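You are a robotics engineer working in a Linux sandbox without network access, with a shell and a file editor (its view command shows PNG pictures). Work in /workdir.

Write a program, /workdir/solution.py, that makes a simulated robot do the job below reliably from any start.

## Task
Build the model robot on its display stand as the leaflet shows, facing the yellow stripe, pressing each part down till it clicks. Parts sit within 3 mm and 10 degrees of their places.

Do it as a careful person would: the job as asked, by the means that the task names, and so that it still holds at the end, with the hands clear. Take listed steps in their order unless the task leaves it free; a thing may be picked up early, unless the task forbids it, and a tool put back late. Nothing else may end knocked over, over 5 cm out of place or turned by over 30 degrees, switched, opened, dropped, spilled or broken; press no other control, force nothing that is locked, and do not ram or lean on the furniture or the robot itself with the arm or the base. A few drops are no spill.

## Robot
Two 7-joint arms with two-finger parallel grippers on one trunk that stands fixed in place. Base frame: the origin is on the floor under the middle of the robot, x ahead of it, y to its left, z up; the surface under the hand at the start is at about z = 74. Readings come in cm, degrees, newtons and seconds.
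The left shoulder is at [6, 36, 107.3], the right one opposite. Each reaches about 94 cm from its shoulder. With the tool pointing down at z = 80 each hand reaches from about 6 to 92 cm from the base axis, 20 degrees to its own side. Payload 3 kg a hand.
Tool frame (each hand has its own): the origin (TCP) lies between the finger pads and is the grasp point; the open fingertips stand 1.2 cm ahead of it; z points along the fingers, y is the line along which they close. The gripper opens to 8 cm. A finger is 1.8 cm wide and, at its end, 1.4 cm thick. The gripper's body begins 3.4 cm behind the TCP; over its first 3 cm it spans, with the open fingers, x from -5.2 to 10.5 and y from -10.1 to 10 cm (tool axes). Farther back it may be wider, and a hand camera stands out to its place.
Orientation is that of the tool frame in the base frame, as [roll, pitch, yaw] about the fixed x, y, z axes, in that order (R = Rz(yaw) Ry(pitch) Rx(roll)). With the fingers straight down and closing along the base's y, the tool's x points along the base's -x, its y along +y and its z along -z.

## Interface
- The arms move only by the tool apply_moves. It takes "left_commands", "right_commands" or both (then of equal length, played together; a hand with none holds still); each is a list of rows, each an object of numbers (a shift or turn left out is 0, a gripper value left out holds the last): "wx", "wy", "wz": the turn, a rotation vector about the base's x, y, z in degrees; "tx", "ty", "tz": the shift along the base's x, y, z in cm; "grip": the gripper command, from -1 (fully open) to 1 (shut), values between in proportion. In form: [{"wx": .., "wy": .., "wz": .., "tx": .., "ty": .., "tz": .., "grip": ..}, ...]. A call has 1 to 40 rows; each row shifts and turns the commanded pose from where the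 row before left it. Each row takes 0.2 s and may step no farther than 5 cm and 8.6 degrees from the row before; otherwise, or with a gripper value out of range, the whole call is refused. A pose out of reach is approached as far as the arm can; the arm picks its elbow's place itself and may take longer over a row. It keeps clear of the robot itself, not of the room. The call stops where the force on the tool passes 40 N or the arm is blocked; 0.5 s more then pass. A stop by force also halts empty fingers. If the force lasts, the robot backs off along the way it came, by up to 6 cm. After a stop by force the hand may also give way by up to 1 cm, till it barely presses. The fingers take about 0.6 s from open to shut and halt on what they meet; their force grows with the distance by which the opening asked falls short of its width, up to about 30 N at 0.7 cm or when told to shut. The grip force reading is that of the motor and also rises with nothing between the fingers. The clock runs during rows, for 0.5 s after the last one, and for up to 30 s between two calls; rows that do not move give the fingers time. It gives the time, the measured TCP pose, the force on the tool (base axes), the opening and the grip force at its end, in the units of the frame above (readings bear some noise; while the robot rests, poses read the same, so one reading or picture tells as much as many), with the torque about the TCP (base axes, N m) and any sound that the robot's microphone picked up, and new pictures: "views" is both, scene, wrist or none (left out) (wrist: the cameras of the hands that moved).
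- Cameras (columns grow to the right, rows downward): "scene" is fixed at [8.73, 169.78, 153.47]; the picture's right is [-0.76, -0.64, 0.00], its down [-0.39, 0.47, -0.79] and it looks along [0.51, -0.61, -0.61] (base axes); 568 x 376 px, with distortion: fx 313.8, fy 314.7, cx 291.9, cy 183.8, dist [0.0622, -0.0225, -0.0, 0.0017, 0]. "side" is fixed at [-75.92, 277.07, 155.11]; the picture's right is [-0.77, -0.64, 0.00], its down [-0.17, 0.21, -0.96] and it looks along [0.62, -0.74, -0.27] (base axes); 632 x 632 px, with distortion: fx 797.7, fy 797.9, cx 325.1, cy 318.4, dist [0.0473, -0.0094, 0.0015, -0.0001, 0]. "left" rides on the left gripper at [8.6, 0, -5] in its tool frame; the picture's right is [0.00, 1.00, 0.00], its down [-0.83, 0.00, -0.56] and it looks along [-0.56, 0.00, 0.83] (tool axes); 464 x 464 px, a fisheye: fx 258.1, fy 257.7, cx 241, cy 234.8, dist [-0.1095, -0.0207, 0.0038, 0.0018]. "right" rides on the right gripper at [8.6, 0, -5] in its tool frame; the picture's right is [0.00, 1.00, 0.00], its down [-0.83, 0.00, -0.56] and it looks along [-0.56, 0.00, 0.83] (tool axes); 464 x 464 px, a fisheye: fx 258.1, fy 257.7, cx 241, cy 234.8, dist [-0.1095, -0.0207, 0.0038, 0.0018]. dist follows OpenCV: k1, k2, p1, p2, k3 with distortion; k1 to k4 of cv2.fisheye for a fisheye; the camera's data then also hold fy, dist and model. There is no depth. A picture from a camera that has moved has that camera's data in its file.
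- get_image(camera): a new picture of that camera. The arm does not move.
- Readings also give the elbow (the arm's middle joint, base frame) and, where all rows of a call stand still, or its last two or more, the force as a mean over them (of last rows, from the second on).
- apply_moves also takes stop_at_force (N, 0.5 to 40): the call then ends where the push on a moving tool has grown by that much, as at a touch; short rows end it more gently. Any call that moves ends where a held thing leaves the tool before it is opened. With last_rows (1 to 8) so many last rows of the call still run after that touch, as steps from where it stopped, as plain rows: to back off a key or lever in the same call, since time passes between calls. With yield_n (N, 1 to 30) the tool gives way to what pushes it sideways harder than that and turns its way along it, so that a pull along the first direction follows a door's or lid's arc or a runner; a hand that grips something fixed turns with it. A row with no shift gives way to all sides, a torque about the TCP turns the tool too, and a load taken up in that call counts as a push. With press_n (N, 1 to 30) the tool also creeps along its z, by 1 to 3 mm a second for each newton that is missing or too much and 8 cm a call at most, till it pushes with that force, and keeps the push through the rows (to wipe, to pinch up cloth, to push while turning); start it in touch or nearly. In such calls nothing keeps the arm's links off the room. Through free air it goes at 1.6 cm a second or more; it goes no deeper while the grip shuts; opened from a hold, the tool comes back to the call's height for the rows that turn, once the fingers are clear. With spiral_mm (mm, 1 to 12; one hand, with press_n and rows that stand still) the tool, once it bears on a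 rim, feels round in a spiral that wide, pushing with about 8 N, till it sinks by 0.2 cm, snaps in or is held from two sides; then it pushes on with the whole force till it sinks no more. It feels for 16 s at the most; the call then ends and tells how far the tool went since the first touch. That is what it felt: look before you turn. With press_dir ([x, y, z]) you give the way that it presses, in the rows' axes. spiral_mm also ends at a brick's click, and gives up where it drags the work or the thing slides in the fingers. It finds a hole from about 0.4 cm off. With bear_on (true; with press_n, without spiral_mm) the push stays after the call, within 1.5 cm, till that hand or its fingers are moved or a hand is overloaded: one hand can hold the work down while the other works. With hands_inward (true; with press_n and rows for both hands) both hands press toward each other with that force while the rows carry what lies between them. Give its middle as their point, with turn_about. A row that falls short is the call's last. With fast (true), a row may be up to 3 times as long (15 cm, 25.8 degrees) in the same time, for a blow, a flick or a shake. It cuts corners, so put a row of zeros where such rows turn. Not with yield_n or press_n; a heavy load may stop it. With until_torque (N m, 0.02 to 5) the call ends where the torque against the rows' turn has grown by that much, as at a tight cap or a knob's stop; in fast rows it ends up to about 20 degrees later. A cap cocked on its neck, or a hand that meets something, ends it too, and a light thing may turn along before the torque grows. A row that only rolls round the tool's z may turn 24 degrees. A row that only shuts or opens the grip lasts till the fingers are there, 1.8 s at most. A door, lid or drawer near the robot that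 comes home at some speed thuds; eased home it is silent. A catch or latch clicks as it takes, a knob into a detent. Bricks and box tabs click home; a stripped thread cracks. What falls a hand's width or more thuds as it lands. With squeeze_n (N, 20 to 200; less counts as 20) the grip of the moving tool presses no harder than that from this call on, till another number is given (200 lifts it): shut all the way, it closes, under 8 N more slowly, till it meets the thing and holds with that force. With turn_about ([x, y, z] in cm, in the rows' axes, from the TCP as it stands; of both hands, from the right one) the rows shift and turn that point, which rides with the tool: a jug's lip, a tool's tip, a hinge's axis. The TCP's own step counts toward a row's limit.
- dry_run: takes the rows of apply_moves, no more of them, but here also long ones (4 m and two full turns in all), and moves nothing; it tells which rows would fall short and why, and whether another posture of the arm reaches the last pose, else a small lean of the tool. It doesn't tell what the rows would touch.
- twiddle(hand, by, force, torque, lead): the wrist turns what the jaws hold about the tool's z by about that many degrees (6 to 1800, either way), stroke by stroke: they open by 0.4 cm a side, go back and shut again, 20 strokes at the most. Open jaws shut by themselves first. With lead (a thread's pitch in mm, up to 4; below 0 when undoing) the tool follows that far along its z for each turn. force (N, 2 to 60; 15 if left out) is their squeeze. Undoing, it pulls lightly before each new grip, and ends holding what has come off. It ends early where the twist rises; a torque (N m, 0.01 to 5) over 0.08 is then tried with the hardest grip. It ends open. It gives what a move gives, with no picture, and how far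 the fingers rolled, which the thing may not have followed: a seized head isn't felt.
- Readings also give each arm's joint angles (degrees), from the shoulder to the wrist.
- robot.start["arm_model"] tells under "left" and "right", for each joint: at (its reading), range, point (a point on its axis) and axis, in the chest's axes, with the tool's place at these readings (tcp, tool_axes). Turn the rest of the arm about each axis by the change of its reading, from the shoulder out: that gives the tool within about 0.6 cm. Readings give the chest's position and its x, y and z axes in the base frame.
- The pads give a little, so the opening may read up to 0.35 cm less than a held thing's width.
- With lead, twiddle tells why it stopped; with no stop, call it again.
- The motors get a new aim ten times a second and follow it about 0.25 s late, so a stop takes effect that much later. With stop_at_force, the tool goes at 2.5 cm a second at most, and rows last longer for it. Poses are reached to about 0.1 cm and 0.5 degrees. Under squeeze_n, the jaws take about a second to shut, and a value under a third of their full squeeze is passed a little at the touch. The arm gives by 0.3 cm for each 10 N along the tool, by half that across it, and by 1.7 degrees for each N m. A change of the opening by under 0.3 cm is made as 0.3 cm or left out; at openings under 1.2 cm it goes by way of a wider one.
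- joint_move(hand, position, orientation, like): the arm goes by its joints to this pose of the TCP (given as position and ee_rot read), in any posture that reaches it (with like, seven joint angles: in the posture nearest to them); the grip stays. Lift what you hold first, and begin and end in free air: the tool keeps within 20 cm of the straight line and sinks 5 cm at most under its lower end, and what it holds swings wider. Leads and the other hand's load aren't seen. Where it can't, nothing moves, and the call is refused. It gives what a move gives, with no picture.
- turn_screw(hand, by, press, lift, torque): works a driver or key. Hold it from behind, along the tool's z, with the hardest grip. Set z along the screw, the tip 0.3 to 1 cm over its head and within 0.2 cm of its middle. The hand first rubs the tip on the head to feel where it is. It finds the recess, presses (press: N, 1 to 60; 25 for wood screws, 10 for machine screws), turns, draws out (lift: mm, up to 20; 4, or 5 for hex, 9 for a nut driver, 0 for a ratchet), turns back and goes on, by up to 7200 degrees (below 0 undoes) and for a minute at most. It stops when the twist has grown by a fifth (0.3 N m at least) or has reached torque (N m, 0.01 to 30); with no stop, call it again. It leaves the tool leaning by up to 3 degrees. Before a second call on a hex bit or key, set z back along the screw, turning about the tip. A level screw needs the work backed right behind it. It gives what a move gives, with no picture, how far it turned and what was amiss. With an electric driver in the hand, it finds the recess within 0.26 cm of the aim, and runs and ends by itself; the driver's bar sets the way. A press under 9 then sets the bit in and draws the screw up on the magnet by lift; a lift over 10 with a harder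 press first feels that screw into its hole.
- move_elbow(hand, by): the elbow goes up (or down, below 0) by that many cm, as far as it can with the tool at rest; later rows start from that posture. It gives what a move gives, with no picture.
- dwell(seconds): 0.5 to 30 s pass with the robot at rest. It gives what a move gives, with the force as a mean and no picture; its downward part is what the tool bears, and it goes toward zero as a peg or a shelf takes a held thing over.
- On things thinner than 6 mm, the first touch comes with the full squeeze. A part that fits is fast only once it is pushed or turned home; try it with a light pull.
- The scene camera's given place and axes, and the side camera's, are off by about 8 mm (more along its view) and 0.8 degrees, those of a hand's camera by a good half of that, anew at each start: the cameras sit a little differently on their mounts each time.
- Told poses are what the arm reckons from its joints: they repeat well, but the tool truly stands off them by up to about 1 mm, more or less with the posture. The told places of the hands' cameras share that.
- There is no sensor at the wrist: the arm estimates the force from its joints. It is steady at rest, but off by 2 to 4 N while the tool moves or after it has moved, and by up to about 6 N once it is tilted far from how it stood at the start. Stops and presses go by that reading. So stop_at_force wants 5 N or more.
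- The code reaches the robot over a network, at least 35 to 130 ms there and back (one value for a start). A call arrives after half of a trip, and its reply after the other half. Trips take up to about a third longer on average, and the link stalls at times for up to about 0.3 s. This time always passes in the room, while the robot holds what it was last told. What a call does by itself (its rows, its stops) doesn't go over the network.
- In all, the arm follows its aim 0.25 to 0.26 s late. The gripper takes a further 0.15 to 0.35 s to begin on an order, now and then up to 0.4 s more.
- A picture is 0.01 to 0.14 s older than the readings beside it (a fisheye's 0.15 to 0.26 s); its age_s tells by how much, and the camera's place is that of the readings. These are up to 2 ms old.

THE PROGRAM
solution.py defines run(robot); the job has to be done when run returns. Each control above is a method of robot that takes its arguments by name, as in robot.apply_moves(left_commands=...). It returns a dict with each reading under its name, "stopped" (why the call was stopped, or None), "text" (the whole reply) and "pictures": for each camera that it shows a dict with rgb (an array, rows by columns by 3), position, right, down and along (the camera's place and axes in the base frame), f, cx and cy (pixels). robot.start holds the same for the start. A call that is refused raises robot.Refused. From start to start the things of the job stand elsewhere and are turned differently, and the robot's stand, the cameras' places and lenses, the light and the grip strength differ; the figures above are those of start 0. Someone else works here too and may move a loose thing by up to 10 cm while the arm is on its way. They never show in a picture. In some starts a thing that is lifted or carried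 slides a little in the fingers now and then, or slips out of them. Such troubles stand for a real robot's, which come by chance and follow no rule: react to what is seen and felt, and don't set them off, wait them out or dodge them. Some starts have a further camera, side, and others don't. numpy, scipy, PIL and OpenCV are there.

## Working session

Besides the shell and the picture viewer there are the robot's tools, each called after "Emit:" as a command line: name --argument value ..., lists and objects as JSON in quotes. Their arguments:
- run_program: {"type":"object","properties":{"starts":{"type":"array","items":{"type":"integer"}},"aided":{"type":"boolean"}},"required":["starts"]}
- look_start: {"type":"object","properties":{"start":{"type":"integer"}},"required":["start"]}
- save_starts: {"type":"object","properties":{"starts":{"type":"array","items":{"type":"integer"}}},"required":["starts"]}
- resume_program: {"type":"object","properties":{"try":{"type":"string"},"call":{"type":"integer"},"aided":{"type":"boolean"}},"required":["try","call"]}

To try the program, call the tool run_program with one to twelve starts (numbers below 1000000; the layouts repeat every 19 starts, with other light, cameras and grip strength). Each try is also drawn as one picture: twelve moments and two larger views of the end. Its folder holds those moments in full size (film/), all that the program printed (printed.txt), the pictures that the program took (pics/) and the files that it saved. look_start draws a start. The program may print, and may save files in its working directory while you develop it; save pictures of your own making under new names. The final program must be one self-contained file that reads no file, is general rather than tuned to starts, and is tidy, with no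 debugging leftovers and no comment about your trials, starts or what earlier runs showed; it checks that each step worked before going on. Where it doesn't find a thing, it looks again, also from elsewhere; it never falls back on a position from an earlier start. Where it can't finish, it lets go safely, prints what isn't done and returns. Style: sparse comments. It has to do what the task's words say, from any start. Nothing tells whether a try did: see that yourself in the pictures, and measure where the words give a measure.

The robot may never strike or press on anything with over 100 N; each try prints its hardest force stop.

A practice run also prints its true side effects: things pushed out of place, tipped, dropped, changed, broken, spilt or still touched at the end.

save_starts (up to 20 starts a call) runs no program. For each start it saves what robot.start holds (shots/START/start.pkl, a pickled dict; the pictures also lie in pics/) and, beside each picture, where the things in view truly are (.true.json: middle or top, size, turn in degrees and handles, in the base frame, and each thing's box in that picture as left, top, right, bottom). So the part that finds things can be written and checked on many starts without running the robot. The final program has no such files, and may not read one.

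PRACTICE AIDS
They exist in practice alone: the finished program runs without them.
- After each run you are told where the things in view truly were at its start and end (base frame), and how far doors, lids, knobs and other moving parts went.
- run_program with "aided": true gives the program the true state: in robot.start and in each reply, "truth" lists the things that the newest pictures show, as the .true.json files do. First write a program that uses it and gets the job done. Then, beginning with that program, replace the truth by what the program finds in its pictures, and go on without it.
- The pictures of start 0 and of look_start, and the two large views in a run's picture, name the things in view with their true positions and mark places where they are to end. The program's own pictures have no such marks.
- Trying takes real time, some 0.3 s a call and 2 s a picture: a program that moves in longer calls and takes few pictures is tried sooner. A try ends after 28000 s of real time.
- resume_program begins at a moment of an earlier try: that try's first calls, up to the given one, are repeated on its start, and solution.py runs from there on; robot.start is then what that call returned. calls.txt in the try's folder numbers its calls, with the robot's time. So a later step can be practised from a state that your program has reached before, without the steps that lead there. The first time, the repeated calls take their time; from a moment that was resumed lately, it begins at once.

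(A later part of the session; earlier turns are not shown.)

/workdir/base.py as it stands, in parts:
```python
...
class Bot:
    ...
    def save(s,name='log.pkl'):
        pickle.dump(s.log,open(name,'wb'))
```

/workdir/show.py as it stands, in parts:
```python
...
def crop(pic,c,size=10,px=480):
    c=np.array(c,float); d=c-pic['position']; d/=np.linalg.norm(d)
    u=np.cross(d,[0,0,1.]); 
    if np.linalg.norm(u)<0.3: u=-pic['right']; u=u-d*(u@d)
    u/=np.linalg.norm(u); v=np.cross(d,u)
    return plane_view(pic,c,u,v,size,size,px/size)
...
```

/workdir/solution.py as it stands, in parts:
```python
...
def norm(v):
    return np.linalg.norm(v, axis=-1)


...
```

View /tmp/last.png

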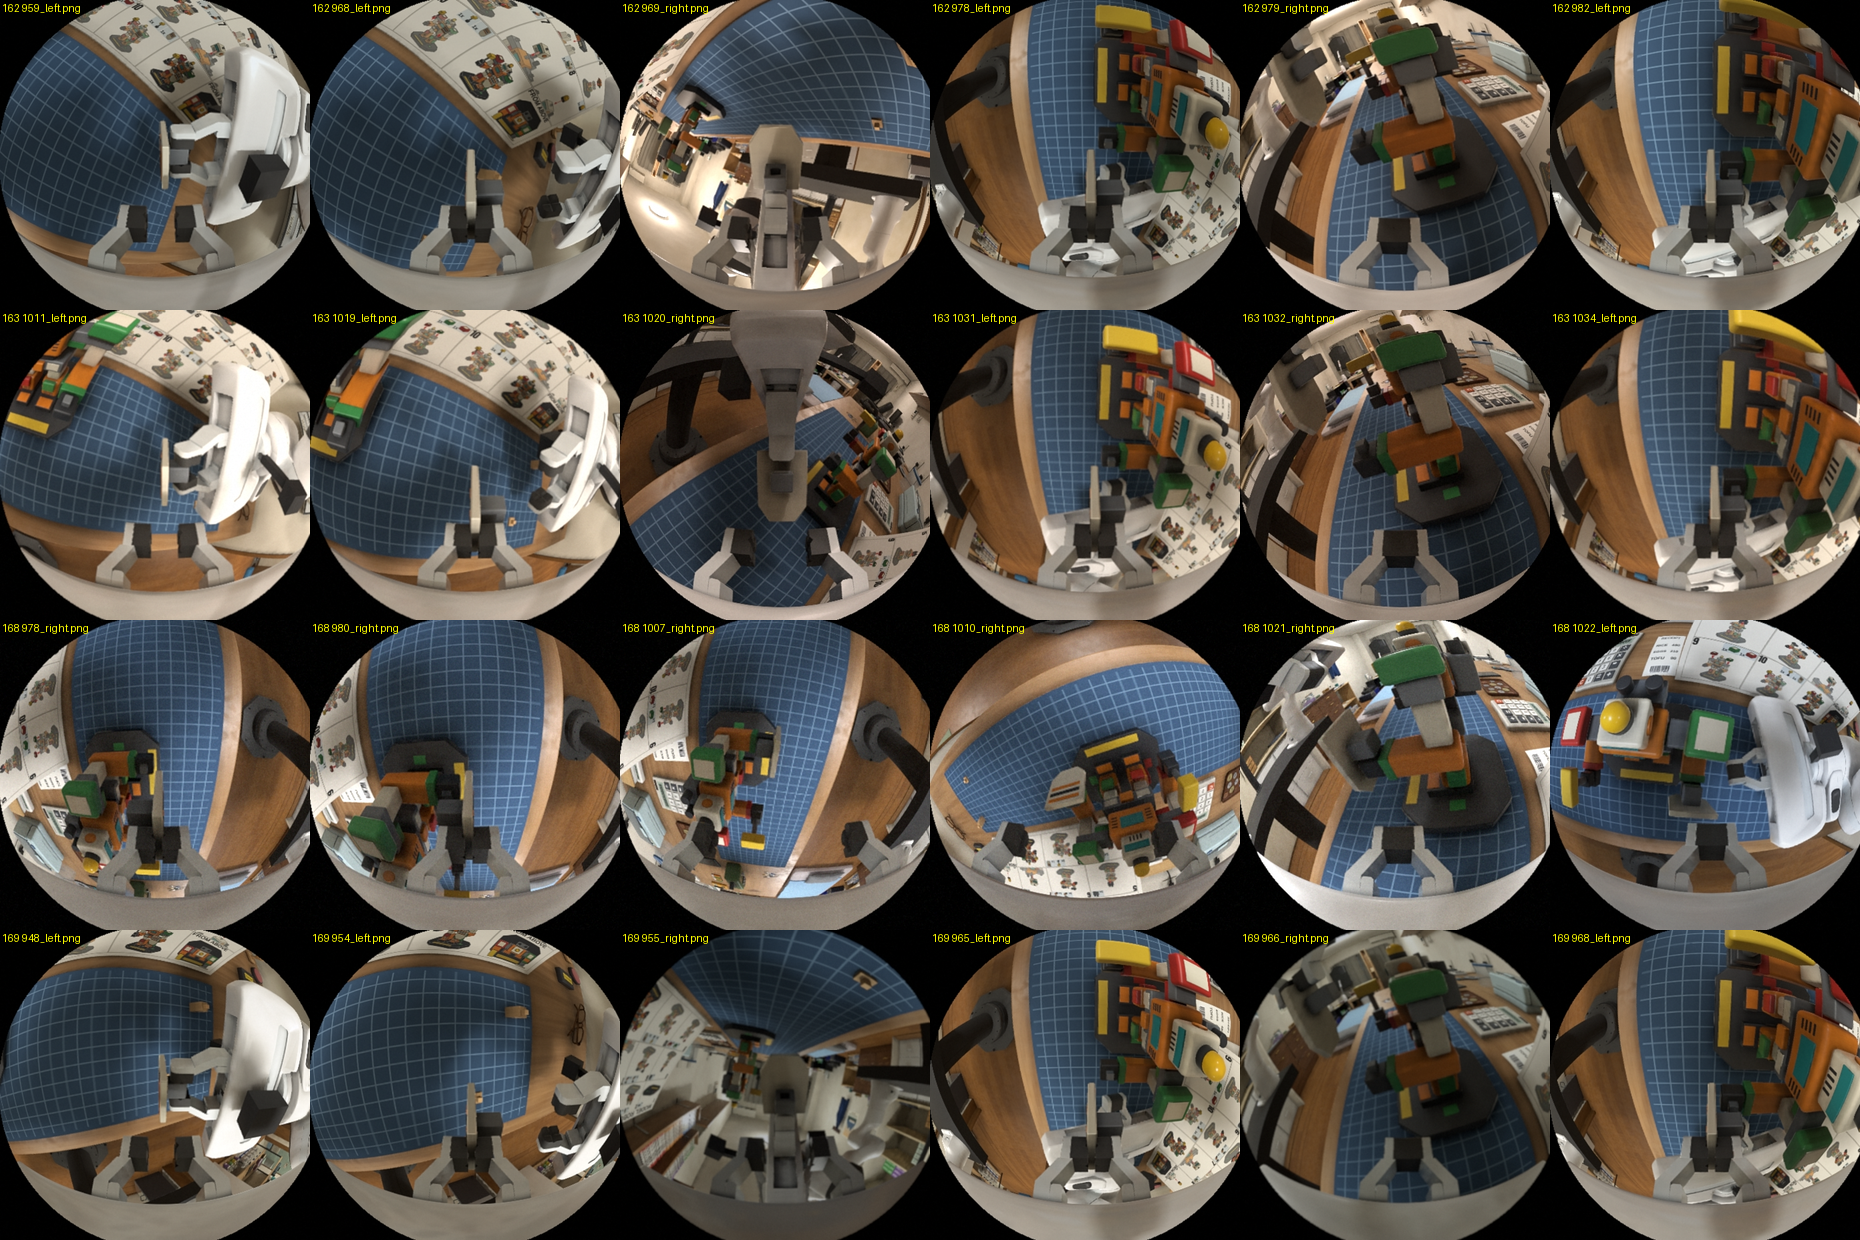

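```bash
cd /workdir && python3 - <<'E'
from PIL import Image, ImageDraw
import glob
L=[(162,'978_left','979_right','none turned'),(163,'1031_left','1032_right','red turned'),(169,'965_left','966_right','green turned')]
W=Image.new('RGB',(1600,1200))
for r,(s,a,b,t) in enumerate(L):
    A=Image.open(f'runs/036_start{s}/pics/{a}.png').convert('RGB'); B=Image.open(f'runs/036_start{s}/pics/{b}.png').convert('RGB')
    for c,(im,box) in enumerate([(A,(340,15,450,125)),(A,(305,210,415,320)),(B,(190,10,310,130))]):
        x=im.crop(box).resize((400,400),Image.BICUBIC); ImageDraw.Draw(x).text((3,3),f'{s} {t}',fill='yellow'); W.paste(x,(c*400,r*400))
for r,(f,box) in enumerate([('1022_left',(0,190,110,300)),('1010_right',(320,200,430,310)),('1022_left',(185,110,295,220))]):
    x=Image.open(f'runs/036_start168/pics/{f}.png').convert('RGB').crop(box).resize((400,400),Image.BICUBIC); ImageDraw.Draw(x).text((3,3),'168 mallet turned',fill='yellow'); W.paste(x,(1200,r*400))
W.save('/tmp/zoom.png')
import numpy as np
E={162:[[66.7,2.3,80.0],[66.7,-2.3,80.0],[67.2,0.0,84.2],[68.0,0.0,87.3],[70.1,0.0,88.3],[65.1,4.7,86.1],[67.3,5.3,89.5],[65.1,-4.6,86.1],[67.2,-5.3,89.5],[67.3,0.0,90.7],[67.3,0.0,92.7],[62.1,-5.4,84.5],[62.6,5.5,87.3]],
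163:[[71.7,-7.6,80.0],[71.7,-12.2,80.0],[72.2,-9.9,84.2],[73.0,-9.9,87.3],[75.1,-9.9,88.3],[70.1,-5.3,86.1],[72.2,-4.6,89.5],[70.1,-14.6,86.1],[72.3,-15.2,89.5],[72.3,-9.9,90.8],[72.2,-9.9,92.7],[67.2,-15.5,84.5],[67.5,-4.5,87.3]],
164:[[71.7,-2.6,80.0],[71.7,-7.2,80.0],[72.2,-4.9,84.2],[73.0,-4.9,87.3],[75.1,-4.9,88.4],[70.1,-0.2,86.1],[72.3,0.4,89.5],[70.1,-9.6,86.1],[72.3,-10.2,89.5],[72.3,-4.9,90.7],[72.3,-4.9,92.7],[67.2,-10.4,84.5],[67.6,0.6,87.3]],
165:[[71.6,-7.7,80.0],[71.7,-12.3,80.0],[72.1,-10.0,84.2],[73.0,-10.0,87.3],[75.0,-10.0,88.4],[70.0,-5.4,86.1],[72.2,-4.7,89.5],[70.1,-14.7,86.1],[72.3,-15.3,89.5],[72.2,-10.0,90.7],[72.2,-10.0,92.7],[67.2,-15.6,84.5],[67.5,-4.6,87.3]],
166:[[56.5,-2.6,80.0],[56.5,-7.2,80.0],[57.0,-4.9,84.2],[57.9,-5.0,87.3],[59.9,-5.0,88.3],[55.0,-0.2,86.1],[57.2,0.4,89.5],[54.9,-9.6,86.1],[57.1,-10.2,89.5],[57.1,-4.9,90.7],[57.1,-4.9,92.7],[52.0,-10.5,84.5],[52.5,0.6,87.3]],
167:[[61.6,7.4,80.0],[61.6,2.8,80.0],[62.1,5.1,84.2],[63.0,5.1,87.3],[65.0,5.1,88.3],[59.9,9.7,86.1],[62.1,10.4,89.5],[60.1,0.4,86.1],[62.3,-0.2,89.5],[62.2,5.1,90.8],[62.2,5.1,92.7],[57.2,-0.5,84.5],[57.4,10.5,87.3]],
168:[[76.7,-3.2,80.0],[76.7,-7.8,80.0],[77.2,-5.5,84.2],[78.0,-5.5,87.3],[80.1,-5.5,88.3],[75.1,-0.8,86.1],[77.3,-0.2,89.5],[75.0,-10.1,86.1],[77.2,-10.8,89.5],[77.3,-5.5,90.7],[77.3,-5.5,92.7],[72.1,-10.9,84.5],[72.6,0.1,87.3]],
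169:[[71.6,12.2,80.0],[71.6,7.6,80.0],[72.1,9.9,84.2],[73.0,9.9,87.3],[75.0,9.9,88.3],[70.0,14.6,86.1],[72.2,15.2,89.5],[70.0,5.2,86.1],[72.2,4.6,89.5],[72.2,9.9,90.7],[72.2,9.9,92.7],[67.1,4.4,84.5],[67.5,15.4,87.3]],
170:[[71.7,2.3,80.0],[71.7,-2.3,80.0],[72.2,0.0,84.2],[73.0,0.0,87.3],[75.1,0.0,88.3],[70.0,4.7,86.1],[72.2,5.3,89.5],[70.1,-4.7,86.1],[72.3,-5.3,89.5],[72.3,0.0,90.7],[72.3,0.0,92.7],[67.1,-5.5,84.5],[67.5,5.5,87.3]],
171:[[66.6,2.5,80.0],[66.6,-2.1,80.0],[67.1,0.2,84.2],[68.0,0.2,87.3],[70.0,0.2,88.4],[65.0,4.8,86.1],[67.2,5.5,89.5],[65.0,-4.5,86.1],[67.2,-5.1,89.5],[67.2,0.2,90.7],[67.2,0.2,92.7],[62.1,-5.3,84.5],[62.5,5.6,87.3]],
172:[[61.6,7.3,80.0],[61.7,2.7,80.0],[62.1,5.0,84.2],[63.0,4.9,87.3],[65.1,4.9,88.3],[60.1,9.6,86.1],[62.3,10.3,89.5],[60.0,0.3,86.1],[62.2,-0.3,89.5],[62.2,5.0,90.7],[62.2,5.0,92.7],[57.1,-0.6,84.5],[57.6,10.5,87.3]],
173:[[71.6,2.3,80.0],[71.6,-2.3,80.0],[72.1,0.0,84.2],[72.9,0.0,87.3],[75.0,0.0,88.3],[70.0,4.7,86.1],[72.2,5.3,89.5],[70.0,-4.7,86.1],[72.2,-5.3,89.5],[72.2,0.0,90.7],[72.2,0.0,92.7],[67.1,-5.5,84.5],[67.5,5.5,87.3]]}
A=np.array(list(E.values())); R=A-A[:,:2].mean(1,keepdims=True); d=np.linalg.norm(R-np.median(R,0),axis=2)
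print(dict(zip(E,(10*d.max(1)).round(1))))
E
cmp solution.py runs/036_start173/solution.py && echo "solution.py is the file that ran"; grep -n "open(\|pickle\|truth\|np.load\|imread\|imwrite" solution.py; sed -n 1,16p solution.py
```

```text
{162: np.float64(1.4), 163: np.float64(1.4), 164: np.float64(1.0), 165: np.float64(1.1), 166: np.float64(1.2), 167: np.float64(1.4), 168: np.float64(1.4), 169: np.float64(0.8), 170: np.float64(1.0), 171: np.float64(1.0), 172: np.float64(1.1), 173: np.float64(0.2)}
solution.py is the file that ran
"""Builds the model robot on its display stand, part by part as the leaflet shows.

Lengths are in cm. Poses are 4 x 4 matrices. A part's frame has its origin in its socket,
x toward the model's green side, y toward its back and z up.
"""
import itertools
import re
from collections import namedtuple
from contextlib import contextmanager, suppress
from functools import cached_property, lru_cache

import cv2
import numpy as np
from scipy import ndimage, sparse
from scipy.sparse.csgraph import dijkstra
from scipy.spatial import ConvexHull, cKDTree
```

View /tmp/zoom.png

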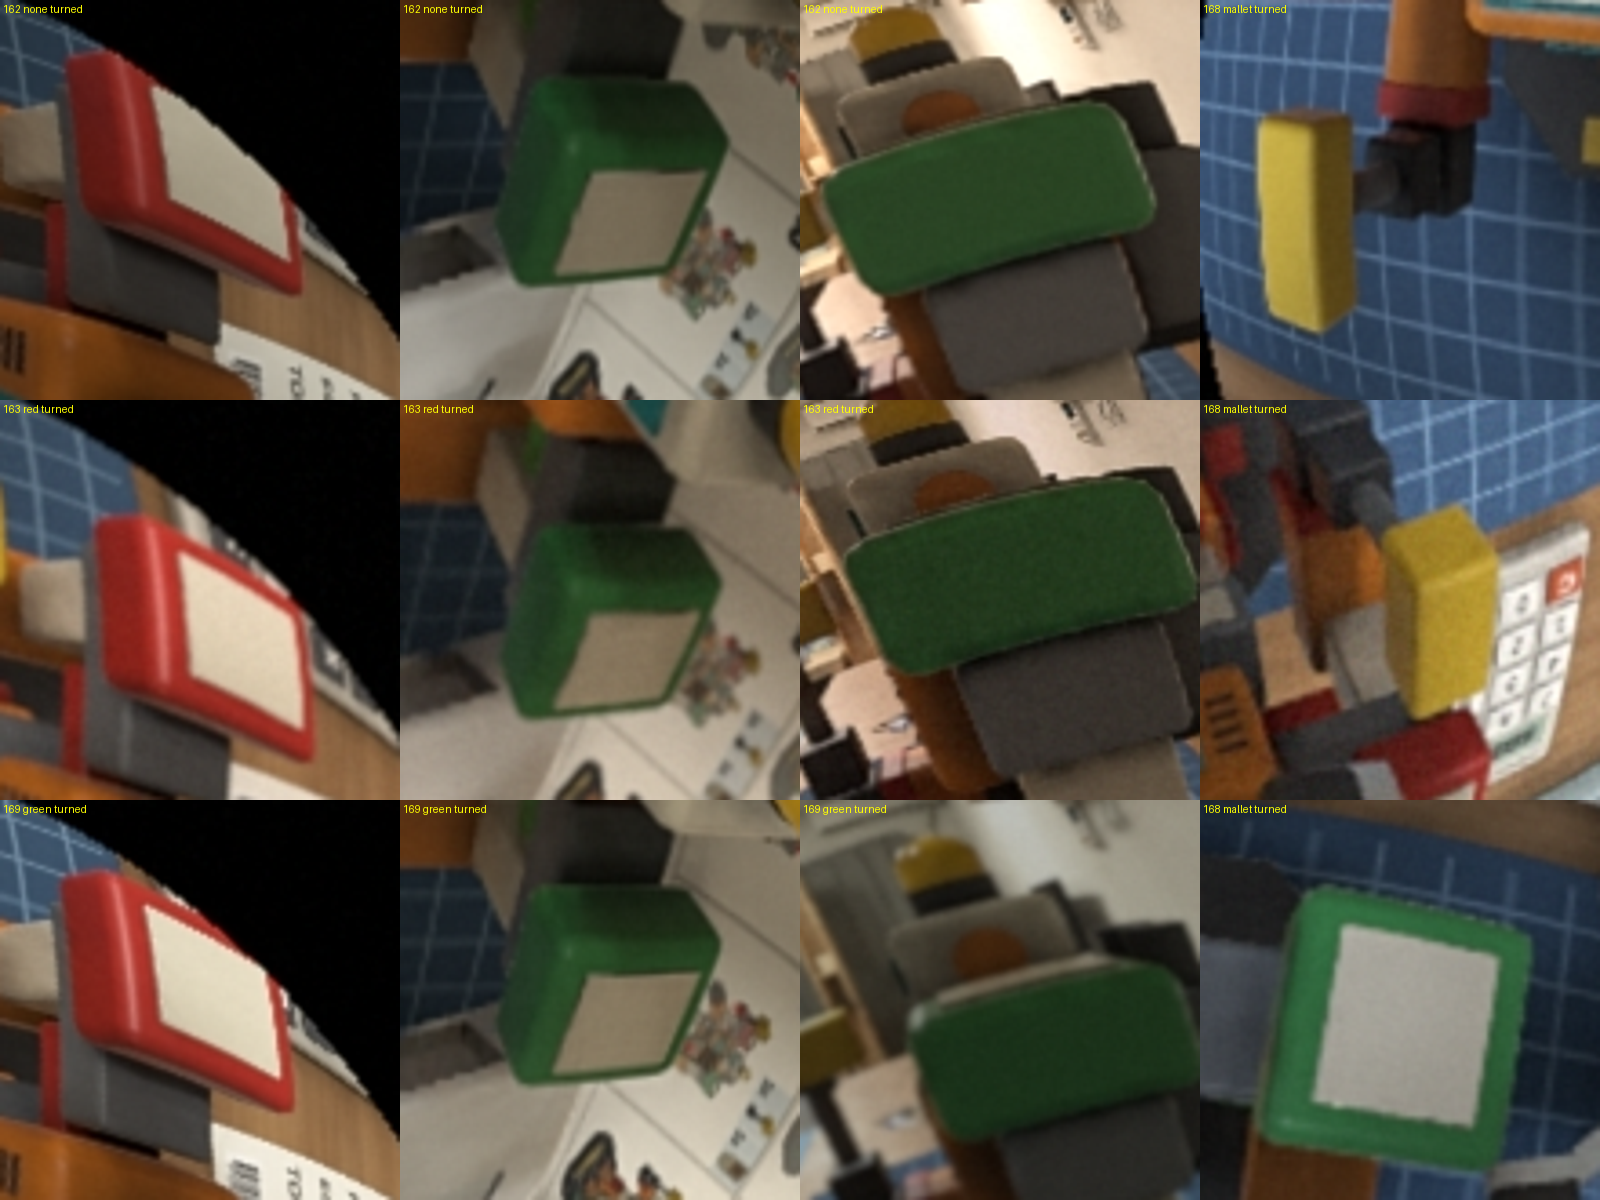

